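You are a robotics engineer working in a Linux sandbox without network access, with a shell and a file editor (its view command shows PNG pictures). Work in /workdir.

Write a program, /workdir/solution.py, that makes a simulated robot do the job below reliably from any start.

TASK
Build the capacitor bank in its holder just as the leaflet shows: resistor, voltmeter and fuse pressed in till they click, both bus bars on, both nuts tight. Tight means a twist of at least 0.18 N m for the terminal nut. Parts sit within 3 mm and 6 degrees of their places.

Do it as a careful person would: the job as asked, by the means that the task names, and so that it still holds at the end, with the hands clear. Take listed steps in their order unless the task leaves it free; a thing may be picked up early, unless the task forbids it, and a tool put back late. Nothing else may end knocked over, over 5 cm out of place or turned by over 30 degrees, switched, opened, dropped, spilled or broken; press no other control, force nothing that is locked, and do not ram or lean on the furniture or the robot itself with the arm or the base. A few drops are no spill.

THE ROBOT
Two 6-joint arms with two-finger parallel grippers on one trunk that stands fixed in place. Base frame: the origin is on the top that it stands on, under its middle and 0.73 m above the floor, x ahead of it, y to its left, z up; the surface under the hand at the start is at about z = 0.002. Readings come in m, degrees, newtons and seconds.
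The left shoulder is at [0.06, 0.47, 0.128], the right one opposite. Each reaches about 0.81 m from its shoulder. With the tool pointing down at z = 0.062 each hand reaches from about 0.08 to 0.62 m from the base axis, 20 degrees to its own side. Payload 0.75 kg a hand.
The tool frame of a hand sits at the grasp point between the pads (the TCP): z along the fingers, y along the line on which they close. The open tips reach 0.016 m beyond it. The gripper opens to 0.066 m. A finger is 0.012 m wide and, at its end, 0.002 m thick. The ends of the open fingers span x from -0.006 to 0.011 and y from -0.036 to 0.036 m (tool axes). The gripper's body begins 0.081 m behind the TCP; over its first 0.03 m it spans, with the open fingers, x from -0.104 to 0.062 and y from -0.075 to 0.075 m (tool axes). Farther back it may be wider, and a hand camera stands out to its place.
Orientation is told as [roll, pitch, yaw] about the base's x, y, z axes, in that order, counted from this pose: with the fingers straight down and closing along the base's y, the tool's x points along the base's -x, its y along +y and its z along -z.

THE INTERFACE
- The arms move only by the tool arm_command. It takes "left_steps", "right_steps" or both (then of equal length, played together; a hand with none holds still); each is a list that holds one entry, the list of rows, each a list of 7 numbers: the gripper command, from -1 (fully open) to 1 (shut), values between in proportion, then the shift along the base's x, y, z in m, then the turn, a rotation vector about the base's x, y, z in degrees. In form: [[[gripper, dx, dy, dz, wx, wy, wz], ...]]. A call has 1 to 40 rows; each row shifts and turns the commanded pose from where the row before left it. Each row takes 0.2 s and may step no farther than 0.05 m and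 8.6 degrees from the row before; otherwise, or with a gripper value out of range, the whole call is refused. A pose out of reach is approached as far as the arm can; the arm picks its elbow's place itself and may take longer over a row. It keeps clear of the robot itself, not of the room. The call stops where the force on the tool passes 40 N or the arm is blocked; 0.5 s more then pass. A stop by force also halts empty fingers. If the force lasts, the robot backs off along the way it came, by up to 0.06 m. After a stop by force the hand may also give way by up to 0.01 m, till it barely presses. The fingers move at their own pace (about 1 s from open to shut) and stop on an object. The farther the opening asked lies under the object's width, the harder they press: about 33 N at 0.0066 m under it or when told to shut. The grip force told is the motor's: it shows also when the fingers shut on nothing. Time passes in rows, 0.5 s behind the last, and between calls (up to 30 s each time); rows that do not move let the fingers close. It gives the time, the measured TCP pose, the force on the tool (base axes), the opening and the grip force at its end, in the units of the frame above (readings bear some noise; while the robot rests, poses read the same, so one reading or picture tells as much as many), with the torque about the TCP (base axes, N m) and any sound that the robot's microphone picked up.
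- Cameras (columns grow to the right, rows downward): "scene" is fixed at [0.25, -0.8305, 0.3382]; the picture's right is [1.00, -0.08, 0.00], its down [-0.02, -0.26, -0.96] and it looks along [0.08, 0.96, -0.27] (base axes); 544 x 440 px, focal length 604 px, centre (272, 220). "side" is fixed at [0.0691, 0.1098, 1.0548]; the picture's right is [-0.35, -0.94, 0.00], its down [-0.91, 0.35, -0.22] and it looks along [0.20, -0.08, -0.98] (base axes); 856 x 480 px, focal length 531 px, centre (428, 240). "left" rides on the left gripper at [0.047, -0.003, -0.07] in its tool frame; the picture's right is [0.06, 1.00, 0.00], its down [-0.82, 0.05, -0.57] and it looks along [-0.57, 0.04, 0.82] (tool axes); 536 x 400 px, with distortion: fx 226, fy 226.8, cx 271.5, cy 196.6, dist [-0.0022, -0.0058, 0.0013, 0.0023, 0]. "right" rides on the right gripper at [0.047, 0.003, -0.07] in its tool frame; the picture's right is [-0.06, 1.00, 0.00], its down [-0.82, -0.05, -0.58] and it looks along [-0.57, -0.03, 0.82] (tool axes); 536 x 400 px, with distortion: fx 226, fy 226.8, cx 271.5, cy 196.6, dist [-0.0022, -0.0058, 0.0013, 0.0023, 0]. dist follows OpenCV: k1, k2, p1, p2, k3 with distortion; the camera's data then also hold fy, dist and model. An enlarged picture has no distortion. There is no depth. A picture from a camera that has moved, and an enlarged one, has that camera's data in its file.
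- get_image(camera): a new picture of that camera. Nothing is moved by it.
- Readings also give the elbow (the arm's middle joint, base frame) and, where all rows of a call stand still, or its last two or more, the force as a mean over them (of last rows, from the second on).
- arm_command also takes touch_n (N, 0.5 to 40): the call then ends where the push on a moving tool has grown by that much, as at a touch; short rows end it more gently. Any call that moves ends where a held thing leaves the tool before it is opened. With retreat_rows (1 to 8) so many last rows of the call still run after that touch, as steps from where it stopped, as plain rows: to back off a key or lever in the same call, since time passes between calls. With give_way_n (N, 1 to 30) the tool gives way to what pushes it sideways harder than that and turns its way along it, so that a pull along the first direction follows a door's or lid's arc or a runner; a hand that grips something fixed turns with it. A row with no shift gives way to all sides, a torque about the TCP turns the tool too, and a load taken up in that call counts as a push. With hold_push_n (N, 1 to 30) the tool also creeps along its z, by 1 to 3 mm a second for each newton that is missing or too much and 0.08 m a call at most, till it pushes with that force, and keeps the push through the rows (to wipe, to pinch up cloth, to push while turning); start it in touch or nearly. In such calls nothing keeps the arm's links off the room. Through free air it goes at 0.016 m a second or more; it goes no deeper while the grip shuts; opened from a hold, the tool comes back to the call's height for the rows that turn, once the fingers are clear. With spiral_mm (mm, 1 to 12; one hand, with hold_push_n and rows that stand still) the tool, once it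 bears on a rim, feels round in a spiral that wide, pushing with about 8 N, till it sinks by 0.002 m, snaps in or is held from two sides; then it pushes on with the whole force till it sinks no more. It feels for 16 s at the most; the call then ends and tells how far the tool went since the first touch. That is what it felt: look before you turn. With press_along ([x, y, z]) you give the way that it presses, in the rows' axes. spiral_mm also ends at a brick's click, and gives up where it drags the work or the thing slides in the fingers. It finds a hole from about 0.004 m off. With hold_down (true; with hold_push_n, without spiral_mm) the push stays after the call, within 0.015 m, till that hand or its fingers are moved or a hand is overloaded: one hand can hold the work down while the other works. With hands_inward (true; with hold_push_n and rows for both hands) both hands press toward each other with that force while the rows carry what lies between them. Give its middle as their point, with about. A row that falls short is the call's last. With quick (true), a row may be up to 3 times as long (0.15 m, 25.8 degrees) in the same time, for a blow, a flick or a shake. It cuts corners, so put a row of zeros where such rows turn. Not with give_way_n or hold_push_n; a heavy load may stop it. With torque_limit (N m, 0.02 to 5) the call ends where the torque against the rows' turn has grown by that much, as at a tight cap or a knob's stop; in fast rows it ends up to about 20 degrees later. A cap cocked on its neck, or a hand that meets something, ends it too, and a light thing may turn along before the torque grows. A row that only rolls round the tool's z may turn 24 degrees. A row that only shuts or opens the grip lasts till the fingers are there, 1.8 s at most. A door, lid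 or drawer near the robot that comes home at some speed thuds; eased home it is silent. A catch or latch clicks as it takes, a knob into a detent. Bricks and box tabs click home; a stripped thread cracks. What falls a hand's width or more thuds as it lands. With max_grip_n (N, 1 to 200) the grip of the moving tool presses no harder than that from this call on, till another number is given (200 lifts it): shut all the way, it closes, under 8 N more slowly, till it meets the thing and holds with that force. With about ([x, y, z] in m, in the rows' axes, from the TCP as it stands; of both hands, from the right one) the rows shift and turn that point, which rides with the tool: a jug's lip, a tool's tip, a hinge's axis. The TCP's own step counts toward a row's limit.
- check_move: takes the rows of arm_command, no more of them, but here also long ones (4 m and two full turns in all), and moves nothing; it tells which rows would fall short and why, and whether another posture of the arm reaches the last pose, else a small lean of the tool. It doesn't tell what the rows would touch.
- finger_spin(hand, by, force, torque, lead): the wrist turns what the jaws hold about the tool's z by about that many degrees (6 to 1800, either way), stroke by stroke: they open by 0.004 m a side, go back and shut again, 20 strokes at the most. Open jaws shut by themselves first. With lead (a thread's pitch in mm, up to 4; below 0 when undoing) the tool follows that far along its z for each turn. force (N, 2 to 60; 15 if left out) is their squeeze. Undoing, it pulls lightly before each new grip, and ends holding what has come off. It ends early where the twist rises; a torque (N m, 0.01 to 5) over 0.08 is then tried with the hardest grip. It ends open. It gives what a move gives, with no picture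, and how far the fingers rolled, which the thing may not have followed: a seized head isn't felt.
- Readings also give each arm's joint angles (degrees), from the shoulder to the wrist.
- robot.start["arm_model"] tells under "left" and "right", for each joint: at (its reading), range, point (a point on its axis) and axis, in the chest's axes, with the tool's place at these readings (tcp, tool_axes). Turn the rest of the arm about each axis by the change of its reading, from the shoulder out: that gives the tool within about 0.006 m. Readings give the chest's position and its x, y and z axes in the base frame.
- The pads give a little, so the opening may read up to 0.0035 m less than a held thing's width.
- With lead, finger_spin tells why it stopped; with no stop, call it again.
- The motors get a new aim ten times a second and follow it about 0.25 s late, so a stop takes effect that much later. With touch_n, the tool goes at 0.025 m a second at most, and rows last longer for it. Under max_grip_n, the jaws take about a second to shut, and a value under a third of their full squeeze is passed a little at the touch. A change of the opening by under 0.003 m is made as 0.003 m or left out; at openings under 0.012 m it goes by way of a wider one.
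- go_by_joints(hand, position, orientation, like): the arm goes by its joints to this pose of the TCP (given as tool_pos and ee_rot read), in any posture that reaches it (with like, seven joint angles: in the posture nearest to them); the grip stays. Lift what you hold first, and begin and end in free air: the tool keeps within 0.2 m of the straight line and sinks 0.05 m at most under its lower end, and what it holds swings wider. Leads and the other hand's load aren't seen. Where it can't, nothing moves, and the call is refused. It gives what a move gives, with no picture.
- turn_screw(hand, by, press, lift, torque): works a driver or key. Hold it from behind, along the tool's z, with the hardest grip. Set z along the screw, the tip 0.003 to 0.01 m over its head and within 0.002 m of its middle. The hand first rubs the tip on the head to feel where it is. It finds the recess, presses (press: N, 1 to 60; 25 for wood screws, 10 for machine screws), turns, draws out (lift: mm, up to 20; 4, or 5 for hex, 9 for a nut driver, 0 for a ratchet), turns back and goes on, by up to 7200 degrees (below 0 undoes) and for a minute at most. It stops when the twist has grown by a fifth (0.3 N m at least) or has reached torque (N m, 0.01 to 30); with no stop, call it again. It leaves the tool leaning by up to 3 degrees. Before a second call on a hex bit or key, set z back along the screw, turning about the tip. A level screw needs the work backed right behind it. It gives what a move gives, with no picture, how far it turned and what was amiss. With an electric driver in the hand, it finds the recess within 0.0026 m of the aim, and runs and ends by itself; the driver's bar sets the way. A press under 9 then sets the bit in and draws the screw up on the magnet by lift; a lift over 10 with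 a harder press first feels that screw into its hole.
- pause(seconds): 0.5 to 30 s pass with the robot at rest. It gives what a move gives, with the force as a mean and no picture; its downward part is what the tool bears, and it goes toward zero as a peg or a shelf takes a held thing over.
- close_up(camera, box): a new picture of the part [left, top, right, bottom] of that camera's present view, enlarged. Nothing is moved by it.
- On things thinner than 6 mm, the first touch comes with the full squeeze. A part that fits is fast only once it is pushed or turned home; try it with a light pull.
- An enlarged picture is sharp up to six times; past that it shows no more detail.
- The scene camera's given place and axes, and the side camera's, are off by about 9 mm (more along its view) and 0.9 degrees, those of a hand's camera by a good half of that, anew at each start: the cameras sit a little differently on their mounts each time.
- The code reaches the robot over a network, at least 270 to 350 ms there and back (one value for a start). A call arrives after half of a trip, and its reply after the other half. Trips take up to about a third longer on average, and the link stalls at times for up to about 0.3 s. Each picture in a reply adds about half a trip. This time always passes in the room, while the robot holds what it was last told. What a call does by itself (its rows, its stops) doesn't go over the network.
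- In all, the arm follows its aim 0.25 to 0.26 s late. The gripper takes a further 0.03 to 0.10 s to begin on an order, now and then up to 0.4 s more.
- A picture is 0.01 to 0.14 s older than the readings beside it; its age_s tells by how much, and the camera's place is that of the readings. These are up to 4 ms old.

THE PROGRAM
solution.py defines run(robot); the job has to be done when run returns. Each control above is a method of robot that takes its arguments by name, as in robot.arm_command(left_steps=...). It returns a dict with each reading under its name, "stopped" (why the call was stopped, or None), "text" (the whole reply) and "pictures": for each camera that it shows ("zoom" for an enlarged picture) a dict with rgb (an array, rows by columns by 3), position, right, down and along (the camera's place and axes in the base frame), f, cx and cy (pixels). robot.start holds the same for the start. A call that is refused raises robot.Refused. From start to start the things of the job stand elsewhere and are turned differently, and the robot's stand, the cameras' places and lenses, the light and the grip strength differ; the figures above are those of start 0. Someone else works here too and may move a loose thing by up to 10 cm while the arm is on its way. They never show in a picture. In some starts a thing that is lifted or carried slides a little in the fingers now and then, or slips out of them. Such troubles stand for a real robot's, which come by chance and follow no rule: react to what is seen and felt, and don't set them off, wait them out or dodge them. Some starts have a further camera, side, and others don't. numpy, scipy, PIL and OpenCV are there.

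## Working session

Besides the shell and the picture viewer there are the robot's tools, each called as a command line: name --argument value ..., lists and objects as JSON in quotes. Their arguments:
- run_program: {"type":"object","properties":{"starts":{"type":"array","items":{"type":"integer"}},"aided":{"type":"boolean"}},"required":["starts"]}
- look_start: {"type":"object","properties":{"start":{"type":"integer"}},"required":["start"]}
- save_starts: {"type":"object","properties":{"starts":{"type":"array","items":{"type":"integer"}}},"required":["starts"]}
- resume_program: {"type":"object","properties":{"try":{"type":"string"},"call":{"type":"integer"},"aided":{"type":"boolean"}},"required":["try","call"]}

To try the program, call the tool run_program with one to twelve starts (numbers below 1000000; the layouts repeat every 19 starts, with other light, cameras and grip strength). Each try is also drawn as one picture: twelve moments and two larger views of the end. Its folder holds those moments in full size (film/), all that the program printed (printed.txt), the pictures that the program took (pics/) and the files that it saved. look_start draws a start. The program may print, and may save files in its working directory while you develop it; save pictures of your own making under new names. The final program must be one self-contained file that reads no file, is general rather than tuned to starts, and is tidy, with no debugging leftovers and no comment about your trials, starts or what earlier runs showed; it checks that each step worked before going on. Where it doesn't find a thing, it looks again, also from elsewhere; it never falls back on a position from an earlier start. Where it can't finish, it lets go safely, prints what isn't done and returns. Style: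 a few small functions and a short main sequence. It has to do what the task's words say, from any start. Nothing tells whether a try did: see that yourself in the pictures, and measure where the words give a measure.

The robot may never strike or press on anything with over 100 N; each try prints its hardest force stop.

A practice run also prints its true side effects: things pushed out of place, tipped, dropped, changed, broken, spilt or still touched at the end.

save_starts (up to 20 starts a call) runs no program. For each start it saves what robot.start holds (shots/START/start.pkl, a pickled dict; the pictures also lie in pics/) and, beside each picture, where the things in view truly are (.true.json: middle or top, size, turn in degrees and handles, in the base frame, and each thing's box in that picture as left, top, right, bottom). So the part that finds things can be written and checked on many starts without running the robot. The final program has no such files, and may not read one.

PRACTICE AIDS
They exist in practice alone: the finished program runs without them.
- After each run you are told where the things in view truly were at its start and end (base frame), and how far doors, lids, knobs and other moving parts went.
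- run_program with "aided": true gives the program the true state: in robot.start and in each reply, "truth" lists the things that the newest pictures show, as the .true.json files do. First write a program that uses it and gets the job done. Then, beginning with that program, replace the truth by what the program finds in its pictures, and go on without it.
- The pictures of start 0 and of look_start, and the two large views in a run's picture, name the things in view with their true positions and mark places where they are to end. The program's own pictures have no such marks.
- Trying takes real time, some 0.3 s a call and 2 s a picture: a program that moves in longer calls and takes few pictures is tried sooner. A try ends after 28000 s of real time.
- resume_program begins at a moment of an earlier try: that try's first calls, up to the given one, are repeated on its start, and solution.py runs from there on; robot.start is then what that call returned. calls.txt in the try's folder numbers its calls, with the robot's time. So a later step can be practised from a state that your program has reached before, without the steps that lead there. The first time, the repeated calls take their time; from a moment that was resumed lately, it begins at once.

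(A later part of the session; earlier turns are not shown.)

```bash
cd /workdir; ls; wc -l src/*.py; cat dev/build.py
```

```text
bak
dev
pics
runs
shots
solution.py
src
start0
survey.py
   74 src/s0_geometry.py
  119 src/s1_shapes.py
  200 src/s2_fit.py
   43 src/s3_kinematics.py
  159 src/s4_arm.py
  122 src/s5_calibration.py
  198 src/s6_bench.py
   73 src/s7_planner.py
  249 src/s8_finder.py
  151 src/s9_handling.py
  176 src/sa_assembly.py
 1564 total
import glob,sys
s=''.join(open(f).read() for f in sorted(glob.glob('/workdir/src/s*_*.py')))
for f in sys.argv[1:]: s+='\n\n'+open('/workdir/dev/'+f).read()
open('/workdir/solution.py','w').write(s); compile(s,'s','exec'); print(len(s.splitlines()),'lines')
```

```bash
cd /workdir; cat src/s0_geometry.py src/s1_shapes.py src/s2_fit.py
```

```text
import collections
import contextlib
import itertools

import cv2
import numpy as np
from scipy.optimize import least_squares
from scipy.spatial import ConvexHull
from scipy.spatial.transform import Rotation

MM = 0.001
DEG = np.pi / 180


# ---------------------------------------------------------------- poses (4 x 4 matrices, or stacks of them)

def pose(shift=(0, 0, 0), turn=(0, 0, 0)):
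    """The pose with this shift (m) and this rotation vector (rad)."""
    T = np.eye(4)
    T[:3, :3] = cv2.Rodrigues(np.array(turn, float))[0]
    T[:3, 3] = shift
    return T


def spin(axis, degrees):
    """The turn about the axis "x", "y" or "z"."""
    angle = np.asarray(degrees) * DEG
    i, j = {"x": (1, 2), "y": (2, 0), "z": (0, 1)}[axis]
    T = np.tile(np.eye(4), angle.shape + (1, 1))
    T[..., i, i] = T[..., j, j] = np.cos(angle)
    T[..., j, i], T[..., i, j] = np.sin(angle), -np.sin(angle)
    return T


def flat(x, y, z, yaw):
    return pose((x, y, z)) @ spin("z", yaw)


def raised(T, height):
    return pose((0, 0, height)) @ T


def inv(T):
    out = np.array(T)
    out[..., :3, :3] = T[..., :3, :3].swapaxes(-1, -2)
    out[..., :3, 3:] = -out[..., :3, :3] @ T[..., :3, 3:]
    return out


def carry(T, points):
    points = np.asarray(points)
    return points @ T[..., :3, :3].swapaxes(-1, -2) + (T[..., :3, 3] if points.ndim == 1 else T[..., None, :3, 3])


def twist(T):
    """Shift and rotation vector of a pose, as six numbers."""
    return np.concatenate([T[..., :3, 3], Rotation.from_matrix(T[..., :3, :3]).as_rotvec()], -1)


def heading(direction):
    return np.arctan2(direction[..., 1], direction[..., 0]) / DEG


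def wrapped(degrees):
    return (degrees + 180) % 360 - 180


def norm(v):
    return np.linalg.norm(v, axis=-1)


def lattice(low, high, spacing):
    axes = [np.linspace(a, b, int(np.ceil((b - a) / spacing)) + 1) for a, b in zip(low, high)]
    return np.array(list(itertools.product(*axes)))


# ---------------------------------------------------------------- shapes: painted convex solids

PAINTS = {
    "plate": (200, 200, 198), "rim": (235, 235, 233), "wall": (140, 140, 138), "black": (50, 50, 54),
    "red": (200, 55, 52), "brass": (205, 165, 60), "blue": (35, 60, 165), "green": (60, 160, 90),
    "yellow": (205, 180, 45), "orange": (205, 100, 45), "copper": (200, 125, 65), "white": (220, 220, 222),
    "lid": (65, 65, 68), "key": (165, 170, 180), "glass": (85, 80, 75), "hole": (50, 35, 20),
    "boss": (205, 165, 60), "finger": (45, 43, 42), "any": (175, 185, 180),
}
SHEENS = {"brass": (255, 255, 250), "boss": (255, 255, 250), "copper": (120, 50, 25), "blue": (130, 160, 210)}


def box(x, y, z, bevel=0):
    """Corners of a box with these ranges and bevelled edges."""
    corners = np.array(list(itertools.product(x, y, z)), float)
    inward = np.sign(corners.mean(0) - corners) * bevel
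    return np.vstack([corners + inward * (1 - keep) for keep in np.eye(3)])


def lathe(profile, at=(0, 0), angles=np.arange(0, 360, 10)):
    """Corners of an upright round solid with this profile of (radius, height)."""
    return np.array([(at[0] + r * np.cos(a), at[1] + r * np.sin(a), z) for r, z in profile for a in angles * DEG])


def disc(radius, z, at=(0, 0)):
    return lathe([(radius, z - 0.05), (radius, z)], at)


class Shape:
    """Solids, given as (paint, corners in mm), with points along their edges. "any" only hides things."""

    def __init__(self, solids, spacing=1.5):
        self.solids, edges = [], []
        for paint, corners in solids:
            corners = np.unique(corners.round(6), axis=0) * MM
            hull = ConvexHull(corners)
            normals = hull.equations[:, :3]
            self.solids.append((paint, corners[hull.vertices], np.unique(hull.equations.round(7), axis=0)))
            for i, k in itertools.product(range(len(normals)), range(3)):
                j = hull.neighbors[i, k]
                if paint != "any" and i < j and normals[i] @ normals[j] < 0.9999:
                    a, b = corners[np.delete(hull.simplices[i], k)]
                    count = int(norm(b - a) / (spacing * MM) + 0.7)
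                    for t in (np.arange(count) + 0.5) / max(count, 1):
                        edges.append(np.r_[a + t * (b - a), (b - a) / norm(b - a), normals[i], normals[j],
                                           len(self.solids) - 1])
        self.edges = np.array(edges).reshape(-1, 13)
        self.corners = np.vstack([corners for _, corners, _ in self.solids])
        self.blocks = [((c.max(0) + c.min(0)) / 2, np.ptp(c, axis=0) / 2, len(c) > 30) for _, c, _ in self.solids
                       if np.ptp(c[:, 2]) > 1.5 * MM]


def socket(x, length, width):
    """The four walls of a socket in the holder's front row."""
    ranges = [((x - length, x + length), sorted((FRONT_ROW + s * width, FRONT_ROW + s * (width - 3.2))))
              for s in (-1, 1)]
    ranges += [(sorted((x + s * length, x + s * (length - 3.2))), (FRONT_ROW - width, FRONT_ROW + width))
               for s in (-1, 1)]
    return [("black", box(xs, ys, (0, 6.7))) for xs, ys in ranges]


def holder_shape():
    solids = [("plate", box((-155, 155), (-82, 38.1), (-5, 0), 1))] + socket(-85, 28.6, 11.1) + socket(0, 27.6, 16.6)
    solids += [("black", lathe([(12.8, 0), (12.8, 11.8)], (85, FRONT_ROW))), ("any", disc(11, 11.9, (85, FRONT_ROW)))]
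    for x in RINGS:
        solids += [("wall", lathe([(24.7, 0), (24.7, 14)], (x, 0))), ("rim", disc(24.7, 14.05, (x, 0))),
                   ("wall", disc(21.6, 14.1, (x, 0))), ("any", box((x - 6, x + 6), (-25, -20), (0, 14.2)))]
    for paint, at in POSTS.items():
        solids += [(paint, lathe([(10.5, 0), (8.8, 63.3)], at)),
                   ("brass", lathe([(3.2, 63.3), (3.2, 73.5), (2.2, 75)], at))]
    return Shape(solids, 2)


def can_shape():
    solids = [("blue", lathe([(18.65, 0), (20, 1.5), (20, 60)])), ("lid", disc(18, 60.15)),
              ("key", box((-3.7, 3.7), (-26, -19), (0, 14.6))), ("any", box((-7.5, 7.5), (-20.3, -18), (14.6, 58)))]
    for paint, at in (("white", (0, -10)), ("red", (0, 10))):
        solids += [(paint, lathe([(7.05, 60), (7.05, 61.25)], at)), ("any", lathe([(5, 60), (5, 63), (2.6, 70.5)], at))]
    return Shape(solids)


def bar_shape(paint):
    solids = [(paint, box((-119, 119), (-7.5, 7.5), (0, 3))), (paint, box((-41, -13), (-6, 6), (3, 27), 1))]
    for x in range(-108, 109, 54):
        solids += [("copper", disc(6.5, 3.1, (x, 0))), ("any", disc(4, 3.2, (x, 0)))]
    return Shape(solids)


def finger_shape(opening, halo=0):
    """Both fingers in the tool's frame; with a halo (mm) they only hide what is behind them."""
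    solids = []
    for side in (-1, 1):
        tip = box((-1.6 - halo, 8.2 + halo), (-halo / 2, 1.9 + halo), (16.7 + halo,) * 2)
        root = box((-19.3 - halo, 18.6 + halo), (4.8 - halo / 2, 23.7 + halo), (-34.3, -34.3))
        for paint, corners in (("any" if halo else "finger", np.vstack([tip, root])),
                               ("any", np.vstack([root, box((-32, 32), (9, 32), (-62, -45))]))):
            solids.append((paint, (corners + (0, opening / 2, 0)) * (1, side, 1)))
    return Shape(solids)


FRONT_ROW, RINGS, POSTS = -58, (-81, -27, 27, 81), {"black": (-135, -10), "red": (135, 10)}
PLATE_TOP = 0.01
LETTERING = ((-18.5, -11.5), (-9, -3), (1.2, 12.2), (14.6, 18.3))
HOLDER = holder_shape()
SHAPES = {
    "resistor": Shape([("green", box((-25, 25), (-7.6, 7.6), (0, 22), 1.15))]
                      + [("any", box(word, (-2.2, 2.2), (22, 22.05))) for word in LETTERING], 1),
    "voltmeter": Shape([("yellow", box((-24, 24), (-13.05, 13.05), (0, 24.15), 1.2)),
                        ("glass", box((-18.5, 18.5), (-2.7, 9.65), (24, 24.6)))], 1),
    "fuse": Shape([("orange", lathe([(9, 12.5), (9, 30.5), (7.5, 32)])),
                   ("brass", lathe([(7.5, 0), (8.7, 1.2), (8.7, 12.5)]))], 1),
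    "can": can_shape(),
    "black bar": bar_shape("black"),
    "red bar": bar_shape("red"),
    "nut": Shape([("brass", lathe([(12.9, 5), (13.85, 6.2), (13.85, 16.6), (12.9, 18)])), ("hole", disc(3.2, 18.05)),
                  ("boss", lathe([(8.1, 0), (8.7, 0.6), (8.7, 5)])), ("hole", disc(3.2, 0))], 1),
}


# ---------------------------------------------------------------- fitting shapes to pictures

def features(rgb):
    """Two hue components and a weak brightness: shading and colour casts change them little."""
    r, g, b = np.moveaxis(np.asarray(rgb, np.float32), -1, 0)
    total = r + g + b + 24
    return np.stack([(r - g) / total, ((r + g) / 2 - b) / total, 0.2 * np.log(total)], -1)


def sample(image, pixels):
    grid = np.asarray(pixels, np.float32).reshape(len(pixels), -1, 2)
    return cv2.remap(image, grid, None, cv2.INTER_LINEAR, borderMode=cv2.BORDER_REPLICATE)


def doubled(x, y):
    """A direction as its double angle, so that opposite ones count the same."""
    return np.stack([x * x - y * y, 2 * x * y], -1)


def sharp_edges(rgb):
    """The direction across each sharp edge, whatever its colours; soft shadows give next to nothing."""
    fine, coarse = (cv2.GaussianBlur(rgb.astype(np.float32), (0, 0), sigma) for sigma in (1, 5))
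    (fine_y, fine_x), (coarse_y, coarse_x) = (np.gradient(a, axis=(0, 1)) for a in (fine, coarse))
    steep, slow = (fine_x ** 2 + fine_y ** 2).sum(-1), (coarse_x ** 2 + coarse_y ** 2).sum(-1)
    return doubled(fine_x, fine_y).sum(2) * ((1 - 1.8 * slow / (steep + 1)).clip(0) / (steep + 25))[..., None]


class View:
    """An undistorted picture and the pose of its camera."""

    def __init__(self, picture, camera):
        self.rgb, self.camera = picture["rgb"], camera
        self.f, self.centre = picture["f"], np.array([picture["cx"], picture["cy"]])
        self.size = np.array(self.rgb.shape[1::-1])
        self.features = features(cv2.GaussianBlur(self.rgb.astype(np.float32), (0, 0), 0.8))
        self.edges = sharp_edges(self.rgb)

    def project(self, points):
        local = carry(inv(self.camera), points)
        return self.f * local[..., :2] / np.maximum(local[..., 2:], 1e-3) + self.centre - PIXEL

    def rays(self, pixels):
        pixels = np.atleast_2d(pixels)
        return np.c_[(pixels + PIXEL - self.centre) / self.f, np.ones(len(pixels))] @ self.camera[:3, :3].T

    def on_level(self, pixels, z):
        rays = self.rays(pixels)
        return self.camera[:3, 3] + rays * (z - self.camera[2, 3]) / np.minimum(rays[:, 2:], -1e-3)

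    def inside(self, pixels, margin=2):
        return np.all((pixels >= margin) & (pixels < self.size - margin - 1), axis=-1)

    def scale(self, point):
        """Pixels to the metre at this point."""
        return self.f / max(carry(inv(self.camera), point)[2], 0.08)

    def cast(self, pixels, scene):
        """Paint, depth and index in the scene of what each pixel should show ("" and -1: the ground)."""
        paints = np.full(len(pixels), "", "U8")
        depths, owners = np.full(len(pixels), np.inf), np.full(len(pixels), -1)
        rays = self.rays(pixels)
        for owner, (shape, T) in enumerate(scene):
            eye, local = carry(inv(T), self.camera[:3, 3]), rays @ T[:3, :3]
            to_camera = inv(self.camera) @ T
            for paint, corners, planes in shape.solids:
                seen = carry(to_camera, corners)
                near = np.arange(len(pixels))
                if seen[:, 2].min() > 1e-3:
                    outline = self.f * seen[:, :2] / seen[:, 2:] + self.centre
                    near = np.flatnonzero(np.all((pixels > outline.min(0) - 2) & (pixels < outline.max(0) + 2), 1))
                if len(near):
                    slope = local[near] @ planes[:, :3].T
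                    t = -(planes[:, :3] @ eye + planes[:, 3]) / np.where(slope == 0, 1e-12, slope)
                    enter, leave = np.where(slope < 0, t, 0).max(1), np.where(slope < 0, np.inf, t).min(1)
                    hit = (enter < leave) & (enter < depths[near])
                    paints[near[hit]], depths[near[hit]], owners[near[hit]] = paint, enter[hit], owner
        return paints, depths, owners


PIXEL, GENERIC = 0.5, 0.3
PAINT_FEATURES = {paint: features(rgb) for paint, rgb in PAINTS.items()}
PAINT_LOOKS = {paint: features([rgb, SHEENS.get(paint, rgb)]) for paint, rgb in PAINTS.items()}


def edge_normals(view, T, points, tangents):
    pixels = view.project(carry(T, points))
    along = view.project(carry(T, points + 1e-4 * tangents)) - pixels
    return pixels, along[:, ::-1] * (1, -1) / np.maximum(norm(along), 1e-9)[:, None]


def outline(view, shape, T, others, most=700):
    """The shape's edge points that part two paints in this view: points, tangents, inner and outer paint."""
    sight = shape.edges[:, :3] - carry(inv(T), view.camera[:3, 3])
    edges = shape.edges[(sight * shape.edges[:, 6:9]).sum(1) * (sight * shape.edges[:, 9:12]).sum(1) < 0]
    edges = edges[view.inside(view.project(carry(T, edges[:, :3])), 4)]
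    edges = edges[::len(edges) // (2 * most) + 1]
    points, tangents = edges[:, :3], edges[:, 3:6]
    pixels, normals = edge_normals(view, T, points, tangents)
    outward = view.project(carry(T, points + 1e-4 * (edges[:, 6:9] + edges[:, 9:12]))) - pixels
    sign = np.sign((outward * normals).sum(1))[:, None]
    probes = np.vstack([pixels + step * sign * normals for step in (-2.5, -0.4, 0.4, 2.5)])
    paints, depths, _ = (a.reshape(4, -1) for a in view.cast(probes, [(shape, T)] + others))
    own = np.array([shape.solids[int(i)][0] for i in edges[:, 12]], "U8")
    depth = carry(inv(view.camera) @ T, points)[:, 2]
    keep = ((paints[0] == own) & (paints[1] == own) & (paints[2] != own) & (paints[2] == paints[3])
            & (paints[2] != "any") & (depths[1] > depth - 0.006) & (depths[2] > depth - 0.001))
    return points[keep], (tangents * sign)[keep], own[keep], paints[2][keep]


def find_edges(view, T, edges, reach):
    """Where the expected step of colour lies across each edge point: offset (px), strength, pixels, normals."""
    points, tangents, inner, outer = edges
    pixels, normals = edge_normals(view, T, points, tangents)
    steps = np.arange(-int(reach) - 2, int(reach) + 3)
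    probes = pixels[:, None] + steps[:, None] * normals[:, None]
    profile = sample(view.features, probes)
    change = profile[:, :-2] - profile[:, 2:]
    behind = np.array([PAINT_FEATURES.get(paint, seen) for paint, seen in zip(outer, profile[:, -1])])
    looks = np.array([PAINT_LOOKS[paint] for paint in inner])
    wanted = looks - behind[:, None]
    wanted[np.isin(inner, ("black", "finger")) & (outer == ""), :, 2] = -0.15
    scores = np.einsum("nsk,nlk->lns", change, wanted / np.maximum(norm(wanted), 0.05)[..., None] ** 2)
    score = np.maximum(scores[0], scores[1] * np.exp(-(norm(profile[:, :-2] - looks[:, 1:]) / 0.15) ** 2))
    sharp = (sample(view.edges, probes[:, 1:-1]) * doubled(*normals.T)[:, None]).sum(-1)
    score = np.maximum(score, GENERIC * sharp)
    peaks = (score[:, 1:-1] >= score[:, :-2]) & (score[:, 1:-1] >= score[:, 2:])
    ranked = np.where(peaks, np.minimum(score[:, 1:-1], 0.5), 0) * np.exp(-0.7 * (steps[2:-2] / reach) ** 2)
    best, rows = ranked.argmax(1) + 1, np.arange(len(points))
    a, b, c = (score[rows, best + k] for k in (-1, 0, 1))
    offset = steps[best + 1] + np.clip(0.5 * (a - c) / np.minimum(a - 2 * b + c, -1e-6), -0.5, 0.5)
    return offset, np.clip((b - 0.06) / 0.12, 0, 1) * (ranked.max(1) > 0), pixels, normals


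def seek(view, shape, T, plane, reach, degrees, others):
    """T slid and turned within this plane (its x and y) to where its outline lies best along sharp edges."""
    points, tangents, _, _ = outline(view, shape, T, others, 100)
    if not len(points):
        return T
    step = max(1.2 * MM, reach / 8)
    lever = norm(carry(inv(plane) @ T, points)[:, :2]).max()
    turns = spin("z", np.linspace(-degrees, degrees, min(2 * int(degrees * DEG * lever / step) + 3, 61)))
    shifts = np.array([pose(shift) for shift in lattice((-reach, -reach, 0), (reach, reach, 0), step)])
    guesses = (plane @ shifts[:, None] @ turns @ inv(plane) @ T).reshape(-1, 4, 4)
    edges = cv2.GaussianBlur(view.edges, (0, 0), max(0.55 * step * view.scale(T[:3, 3]), 1))
    wanted = doubled(*edge_normals(view, T, points, tangents)[1].T)
    return guesses[(sample(edges, view.project(carry(guesses, points))) * wanted).sum((1, 2)).argmax()]


def locate(view, shape, T, plane, reach, degrees, spread, others):
    """The better of the fits from T itself and from the best place around it: its pose and found share."""
    near = fit([view], shape, T, spread, 0.004, others)[:2]
    if near[1] > 0.9:
        return near
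    far = fit([view], shape, seek(view, shape, T, plane, reach, degrees, others), spread, 0.003, others)[:2]
    return far if far[1] > near[1] + 0.03 else near


def fit(views, shape, T, spread, reach, others=(), prior=None):
    """Move a shape onto its edges in the views, searching up to reach (m) away.

    spread: how far (3 x m, 3 x rad, in its own axes) it may lie from the prior pose.
    Returns the pose, the share of its outline that was found, and the information matrix.
    """
    prior, stiffness = T if prior is None else prior, np.diag(1 / np.square(spread))
    scales = [view.scale(T[:3, 3]) for view in views]
    for stage, shrink in enumerate((1, 0.7, 0.45, 0.25, 0.12, 0, 0)):
        if stage in (0, 2, 5):
            outlines = [outline(view, shape, T, list(others)) for view in views]
        found = []
        for view, edges, scale in zip(views, outlines, scales):
            if len(edges[0]):
                span = np.clip(reach * scale * shrink, 3, 60)
                offset, strength, pixels, normals = find_edges(view, T, edges, span)
                found.append((view, edges[0], pixels + offset[:, None] * normals, normals, strength, span))
        if not found:
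            return T, 0.0, np.zeros((6, 6))
        for _ in range(3):
            error = twist(inv(prior) @ T)
            information, pull, share = np.zeros((6, 6)), -stiffness @ error, []
            for view, points, targets, normals, strength, span in found:
                miss = ((targets - view.project(carry(T, points))) * normals).sum(1)
                weight = strength / (1 + (miss / (0.3 * span)) ** 2) ** 2 / (span * 0.7) ** 2
                slopes = edge_slopes(view, T, points, normals)
                information += slopes.T @ (weight[:, None] * slopes)
                pull += slopes.T @ (weight * miss)
                share.append(strength * (np.abs(miss) < 1.5))
            step = np.linalg.solve(information + stiffness, pull)
            T = T @ pose(step[:3], step[3:])
    return T, float(np.concatenate(share).mean()), information


def edge_slopes(view, T, points, normals):
    """How each edge point moves across its edge (px) with a small motion of the shape in its own axes."""
    to_camera = inv(view.camera) @ T
    local = carry(to_camera, points)
    across = np.c_[normals, -(normals * local[:, :2]).sum(1) / local[:, 2]] * (view.f / local[:, 2:])
    across = across @ to_camera[:3, :3]
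    return np.c_[across, np.cross(points, across)]
```

```bash
cd /workdir; cat src/s3_kinematics.py src/s4_arm.py src/s5_calibration.py
```

```text
# ---------------------------------------------------------------- the arms' joints (degrees)

LINKS = [("z", (0, 0, 0)), ("y", (0, 0, 0)), ("y", (0.06, 0, 0.3)), ("z", (0, 0, 0.3)), ("y", (0, 0, 0)),
         ("z", (0, 0, 0.1997))]
LINK_POSES = [pose(shift) for _, shift in LINKS]
WAIST_RANGES = {"left": (-75, 100), "right": (-100, 75)}
OTHER_RANGES = [(-95, 66), (31, 146), (-110, 110), (8, 122), (-165, 165)]


def link_frames(shoulder, joints):
    frames = [pose(shoulder)]
    for k, (axis, _) in enumerate(LINKS):
        frames.append(frames[-1] @ LINK_POSES[k] @ spin(axis, joints[..., k]))
    return frames[1:]


def tool_at(shoulder, joints):
    return link_frames(shoulder, joints)[-1]


def joints_for(shoulder, tool):
    """The joint angles, elbow up, that put the tool there; out of reach the elbow comes out straight."""
    wrist = tool[..., :3, 3] - LINKS[5][1][2] * tool[..., :3, 2] - shoulder
    (offset, _, rise), fore = LINKS[2][1], LINKS[3][1][2]
    upper, crook = np.hypot(offset, rise), np.arctan2(offset, rise)
    bend = np.arccos(np.clip((norm(wrist) ** 2 - upper ** 2 - fore ** 2) / (2 * upper * fore), -1, 1))
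    lean = np.arctan2(norm(wrist[..., :2]), wrist[..., 2]) - np.arctan2(np.sin(bend), upper / fore + np.cos(bend))
    waist, lift, elbow = heading(wrist), (lean - crook) / DEG, (bend + crook) / DEG
    R = spin("y", -lift - elbow) @ spin("z", -waist) @ tool
    return np.stack([waist, lift, elbow, heading(R[..., 2]), np.arccos(np.clip(R[..., 2, 2], -1, 1)) / DEG,
                     heading(R[..., 2, :] * (-1, 1, 1, 1))], -1)


def lag_range(joints):
    """How far the aim of each joint lies from its reading: the sag, less and plus the friction."""
    lift, fore = joints[1] * DEG, (joints[1] + joints[2]) * DEG
    hand = tool_at(np.zeros(3), np.r_[0, joints[1:]])[0, 2]
    sag = -np.array([0, 0.83 * np.sin(lift + 0.2) + 0.66 * np.sin(fore) + 0.26 * hand,
                     0.45 * np.sin(fore) + 0.18 * hand, 0, 0, 0])
    friction = np.array([0.1, 0.1 + 0.45 * abs(sag[1]), 0.27, 0.12, 0.16, 0.1])
    return sag - friction, sag + friction


# ---------------------------------------------------------------- an arm with its gripper and camera

DOWN = np.diag([-1.0, 1, -1, 1])
FULL_OPENING = 0.066


class Trouble(Exception):
    """A step that could not be done."""


def camera_pose(picture):
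    axes = Rotation.from_matrix(np.array([picture["right"], picture["down"], picture["along"]]).T)
    return pose(picture["position"], axes.as_rotvec())


class Arm:
    """Poses and joint angles are the true ones, as far as the calibration (offsets, mount) knows them."""

    def __init__(self, robot, name):
        self.robot, self.name = robot, name
        self.shoulder = carry(pose(robot.start["chest position"]), robot.start["arm_model"][name]["point"][1])
        self.lens = robot.start["pictures"][name]
        self.offsets, self.grip, self.clicks = np.zeros(6), -1.0, 0
        self.take(robot.start)
        self.mount = inv(self.tool) @ camera_pose(self.lens)

    def take(self, reply, aim=None):
        """Note the readings of a reply. Without a known aim, the joints are taken to rest at their sag."""
        turn = Rotation.from_euler("xyz", reply[self.name + "_ee_rot"], degrees=True).as_rotvec()
        self.read = joints_for(self.shoulder, pose(reply[self.name + "_tool_pos"], turn) @ DOWN)
        self.opening, self.reply = reply[self.name + "_grip_width"], reply
        self.aim = self.read + np.mean(lag_range(self.read), 0) if aim is None else aim
        self.clicks += reply["text"].count("snap") - reply["text"].count("pop")

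    @property
    def limits(self):
        return np.array([WAIST_RANGES[self.name]] + OTHER_RANGES).T + self.offsets

    def margins(self, joints):
        return np.minimum(joints - self.limits[0], self.limits[1] - joints)

    @property
    def joints(self):
        return self.read + self.offsets

    @property
    def tool(self):
        return tool_at(self.shoulder, self.joints)

    def command(self, aims, rest, **options):
        """Lead the joints' aim through these angles, then stand still for some rows."""
        poses = tool_at(self.shoulder, np.vstack([self.aim] + list(aims) + [aims[-1]] * rest))
        rows = np.c_[np.full(len(poses) - 1, self.grip), np.diff(poses[:, :3, 3], axis=0),
                     twist(poses[1:] @ inv(poses[:-1]))[:, 3:] / DEG]
        for first in range(0, len(rows), 40):
            reply = self.robot.arm_command(**{self.name + "_steps": [rows[first:first + 40].tolist()]}, **options)
            if reply["stopped"] or "out of reach" in reply["text"]:
                return self.take(reply)
        self.take(reply, aims[-1])

    def follow(self, path, rest=2, pace=0.04):
        """Move through these joint angles in free air, leading each joint by its sag and friction."""
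        here, lag, aims = self.joints, self.aim - self.read, []
        for goal in np.clip(path, *self.limits):
            steps = np.linspace(here, goal, 9)
            poses = tool_at(self.shoulder, steps)
            moves = twist(inv(poses[:-1]) @ poses[1:])
            rows = int(8 * max(norm(moves[:, :3]).max() / pace, norm(moves[:, 3:]).max() / (7 * DEG))) + 1
            for joints in np.linspace(here, goal, rows + 1)[1:]:
                lag = np.clip(lag + (goal - here) / rows, *lag_range(joints))
                aims.append(joints - self.offsets + lag)
            here = goal
        self.command(aims, rest)
        self.aim = self.read + np.clip(self.aim - self.read, *lag_range(self.read))
        if self.reply["stopped"]:
            raise Trouble(f"the {self.name} hand was stopped on its way")

    def correction(self, joints, target, points):
        """The change of elbow and wrist that brings these points of the tool to where the target pose has them.

        Waist and shoulder stay, since they start with a jerk.
        """
        def miss(angles):
            tool = tool_at(self.shoulder, angles)
            gaps = (carry(tool, points) - carry(target, points)) * (1, 1, 0.5) / np.sqrt(len(points))
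            return np.r_[gaps.ravel() / MM, 0.3 * twist(inv(target) @ tool)[3:] / DEG]

        error = miss(joints)
        slopes = np.array([(miss(joints + 0.1 * step) - error) / 0.1 for step in np.eye(6)[2:]]).T
        return np.r_[0, 0, np.linalg.lstsq(slopes, -error, rcond=None)[0]]

    def poised(self, target, points, height):
        """The joint angles this high over the target from which elbow and wrist alone can reach it."""
        joints = self.reachable(target)
        for _ in range(2):
            joints = joints + self.correction(joints, raised(target, height), points)
        return joints

    def relax(self, joints=slice(None)):
        """Take the load off these joints, so that they rest in the middle of their friction."""
        aim = self.aim.copy()
        aim[joints] = (self.read + np.mean(lag_range(self.read), 0))[joints]
        self.command([aim], 0)

    def trim(self, target, points):
        """A short step toward the target; returns by how much the points stayed higher than meant."""
        step = 0.85 * self.correction(self.joints, target, points)
        meant = carry(tool_at(self.shoulder, self.joints + step), points)[:, 2].mean()
        self.command(np.linspace(self.aim, self.aim + step, int(abs(step).max() / 0.8) + 2)[1:], 1)
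        return carry(self.tool, points)[:, 2].mean() - meant

    def miss(self, target, points):
        """How far these points of the tool lie beside (at most) and over (in the mean) their places."""
        gaps = carry(self.tool, points) - carry(target, points)
        return norm(gaps[:, :2]).max(), gaps[:, 2].mean()

    def roll(self, angle, pace, rest=1, **options):
        """Turn the last joint alone, by this many degrees a row."""
        step = np.eye(6)[5] * (angle - self.joints[5])
        self.command(np.linspace(self.aim, self.aim + step, int(abs(step[5]) / pace) + 2)[1:], rest, **options)

    def open_to(self, opening):
        """Choose the opening for the next moves."""
        self.grip = float(np.clip(1 - 2 * opening / FULL_OPENING, -1, 1))
        return opening

    def set_opening(self, opening):
        self.open_to(opening)
        self.command([self.aim], 1)

    def view(self, points=None):
        """A picture, enlarged around these points of the room if any are given."""
        size = np.array(self.lens["rgb"].shape[1::-1])
        middle, scale = size / 2, 1.0
        if points is not None:
            local = carry(inv(self.tool @ self.mount), points)
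            pixels = self.lens["f"] * local[:, :2] / np.maximum(local[:, 2:], 0.02) + (self.lens["cx"], self.lens["cy"])
            low, high = np.clip([pixels.min(0), pixels.max(0)], 0, size)
            scale = np.clip(((high - low + 16) / size).max(), 0.2, 1)
            middle = np.clip((low + high) / 2, scale * size / 2, size - scale * size / 2)
        corners = np.r_[middle - scale * size / 2, middle + scale * size / 2].round().astype(int)
        reply = self.robot.close_up(camera=self.name, box=corners.tolist())
        return View(reply["pictures"]["zoom"], self.tool @ self.mount)

    def fingers(self):
        return finger_shape(self.opening / MM, 1.5), self.tool

    def reachable(self, tool):
        """Joint angles for this pose, leaning the tool about its grasp point as far as the reach demands."""
        outward = tool[:3, 3] - self.shoulder
        axis = np.cross(tool[:3, 2], outward)
        for lean in np.arange(0, 60, 0.5):
            turn = pose(turn=axis / norm(axis) * lean * DEG)
            joints = joints_for(self.shoulder, pose(tool[:3, 3]) @ turn @ pose(-tool[:3, 3]) @ tool)
            if joints[2] >= self.limits[0, 2] and joints[4] <= self.limits[1, 4]:
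                break
        return joints.clip(*self.limits)


# ---------------------------------------------------------------- finding the holder and calibrating the arms on it

def aimed(arm, point, distance, outward=0, sideways=0, roll=0):
    """The joint angles from which the hand's camera sees the point, with the tool leaning and rolled so."""
    bearing = flat(*point, heading(point - arm.shoulder))
    return arm.reachable(bearing @ spin("y", -outward) @ spin("x", sideways) @ spin("z", roll) @ DOWN
                         @ pose((-0.02, 0, -distance)))


PARKING = np.array([0.26, 0, 0.17])


def is_parked(arm):
    return norm(arm.tool[:3, 3] - arm.shoulder - PARKING) < 0.05


def park(arm):
    """Take the hand up and out of the other one's way."""
    if not is_parked(arm):
        arm.follow([arm.reachable(raised(arm.tool, max(0.2 - arm.tool[2, 3], 0))),
                    arm.reachable(pose(arm.shoulder + PARKING) @ DOWN)], 0)


def from_above(view, height, step):
    """The view laid out on a level: its features, which cells it sees, and the cells' places."""
    xs, ys = np.arange(-0.06, 0.66, step), np.arange(-0.62, 0.62, step)
    places = np.stack(np.broadcast_arrays(xs[:, None], ys[None], height), -1)
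    pixels = view.project(places)
    return sample(view.features, pixels), view.inside(pixels).astype(np.float32), places


def find_holder(view, others):
    """The holder's pose and found share, from where the pattern of its plate and sockets matches best."""
    def contrast(light, seen):
        fine, coarse = (cv2.GaussianBlur(light * seen, (0, 0), s) / (cv2.GaussianBlur(seen, (0, 0), s) + 1e-3)
                        for s in (1.5, 7))
        return np.tanh((fine - coarse) / 0.06) * seen

    colours, seen, places = from_above(view, PLATE_TOP, 2 * MM)
    picture, guesses = contrast(colours[..., 2], seen), []
    cells = np.stack(np.meshgrid(*[np.arange(-180, 181, 2)] * 2, 0, indexing="ij"), -1)[:, :, 0]
    for yaw in range(-130, -49, 4):
        x, y, _ = np.moveaxis(carry(spin("z", -yaw), cells), -1, 0)
        pattern = np.where((abs(x) < 155) & (y > -82) & (y < 38), 0.12, 0).astype(np.float32)
        pattern[np.hypot(x - 85, y - FRONT_ROW) < 13] = -0.12
        for middle, length, width in ((-85, 29, 11.5), (0, 28, 17)):
            pattern[abs(np.maximum(abs(x - middle) - length, abs(y - FRONT_ROW) - width) + 2.5) < 2.5] = -0.12
        pattern = contrast(pattern, np.ones_like(pattern))
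        match = cv2.filter2D(picture, -1, pattern / np.sum(pattern ** 2), borderType=cv2.BORDER_CONSTANT)
        guesses.append((match.max(), *places.reshape(-1, 3)[match.argmax()], yaw))
    return max((fit_holder(view, flat(*guess[1:]), others) for guess in sorted(guesses)[-4:]), key=lambda f: f[1])


def fit_holder(view, guess, others):
    spread = [0.03] * 3 + [0.1] * 3
    return fit([view], HOLDER, fit([view], HOLDER, guess, spread, 0.015, others)[0], spread, 0.005, others)


def sighting(view, T, information):
    """A fitted pose as the camera saw it, and the matrix that scales its errors to their spread."""
    spread = np.linalg.inv(information + 0.01 * np.eye(6)) + np.diag(np.repeat([0.2 * MM, 0.12 * DEG], 3) ** 2)
    return inv(view.camera) @ T, np.linalg.cholesky(np.linalg.inv(spread)).T


def adjust(arms, told, holder, sightings):
    """Set the arms' joint offsets and camera mounts to what explains the sightings; returns the holder's pose."""
    spread = np.r_[np.tile([1.2, 0.8, 0.8, 2.5, 1.2, 3] + [4 * MM] * 3 + [0.4 * DEG] * 3, 2), 0.05, 0.05, 10]

    def apply(x):
        for arm, mount, own in zip(arms, told, (x * spread)[:24].reshape(2, 12)):
            arm.offsets, arm.mount = own[:6], pose(own[6:9], own[9:]) @ mount
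        dx, dy, turn = (x * spread)[24:]
        return flat(holder[0, 3] + dx, holder[1, 3] + dy, PLATE_TOP, heading(holder[:, 0]) + turn)

    def errors(x):
        place, misses = apply(x), []
        for arm, read, seen, scale in sightings:
            chain = np.eye(4) if read is None else inv(place) @ tool_at(arm.shoulder, read + arm.offsets)
            misses.append(scale @ twist(chain @ arm.mount @ seen))
        return np.concatenate(misses + [x])

    return apply(least_squares(errors, np.zeros(27), loss="soft_l1", f_scale=2, max_nfev=30).x)


def calibrate(arms):
    """Show the holder to each hand's camera from many sides; returns the holder's pose."""
    told, sightings, holder = [arm.mount for arm in arms], [], None
    looks = [(30, 0.24, 10, 0, 60), (30, 0.18, 10, 0, 140), (80, 0.17, 0, 0, 90), (70, 0.17, 15, 25, 30),
             (-30, 0.18, 35, 0, -20), (60, 0.16, 10, -25, -80), (50, 0.15, 5, 0, -140), (110, 0.15, 0, 0, -60),
             (60, 0.26, 40, 0, 0)]
    for arm in arms:
        views, side = [], np.sign(arm.shoulder[1])
        for y, x in itertools.product((0.03, 0.15), (0.35, 0.25, 0.45)):
            if holder is None:
                arm.follow([aimed(arm, np.array([x, side * y, 0]), 0.28, 10, 0, side * 55)])
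                found, share, _ = find_holder(arm.view(), [arm.fingers()])
                holder = found if share > 0.5 else None
        if holder is None:
            raise Trouble("the holder was not found")
        for along, distance, outward, sideways, roll in looks:
            point = carry(holder, (-side * along * MM, -0.025, 0))
            arm.follow([aimed(arm, point, distance, outward, side * sideways, side * roll)])
            views.append(view := arm.view())
            found, share, information = fit_holder(view, holder, [arm.fingers()])
            if share < 0.6:
                found, share, information = find_holder(view, [arm.fingers()])
            if share >= 0.6:
                sightings.append((arm, arm.read, *sighting(view, found, information)))
                holder = adjust(arms, told, holder, sightings)
        if sum(seen[0] is arm for seen in sightings) < 5:
            raise Trouble("the holder could not be seen well enough")
        for view in views:
            view.camera = arm.mount
        found, share, information = fit(views, finger_shape(arm.opening / MM), np.eye(4),
                                        [2 * MM] * 3 + [0.2 * DEG] * 3, 0.005)
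        if share > 0.6:
            sightings.append((arm, None, *sighting(views[0], found, information)))
            holder = adjust(arms, told, holder, sightings)
        park(arm)
    return holder
```

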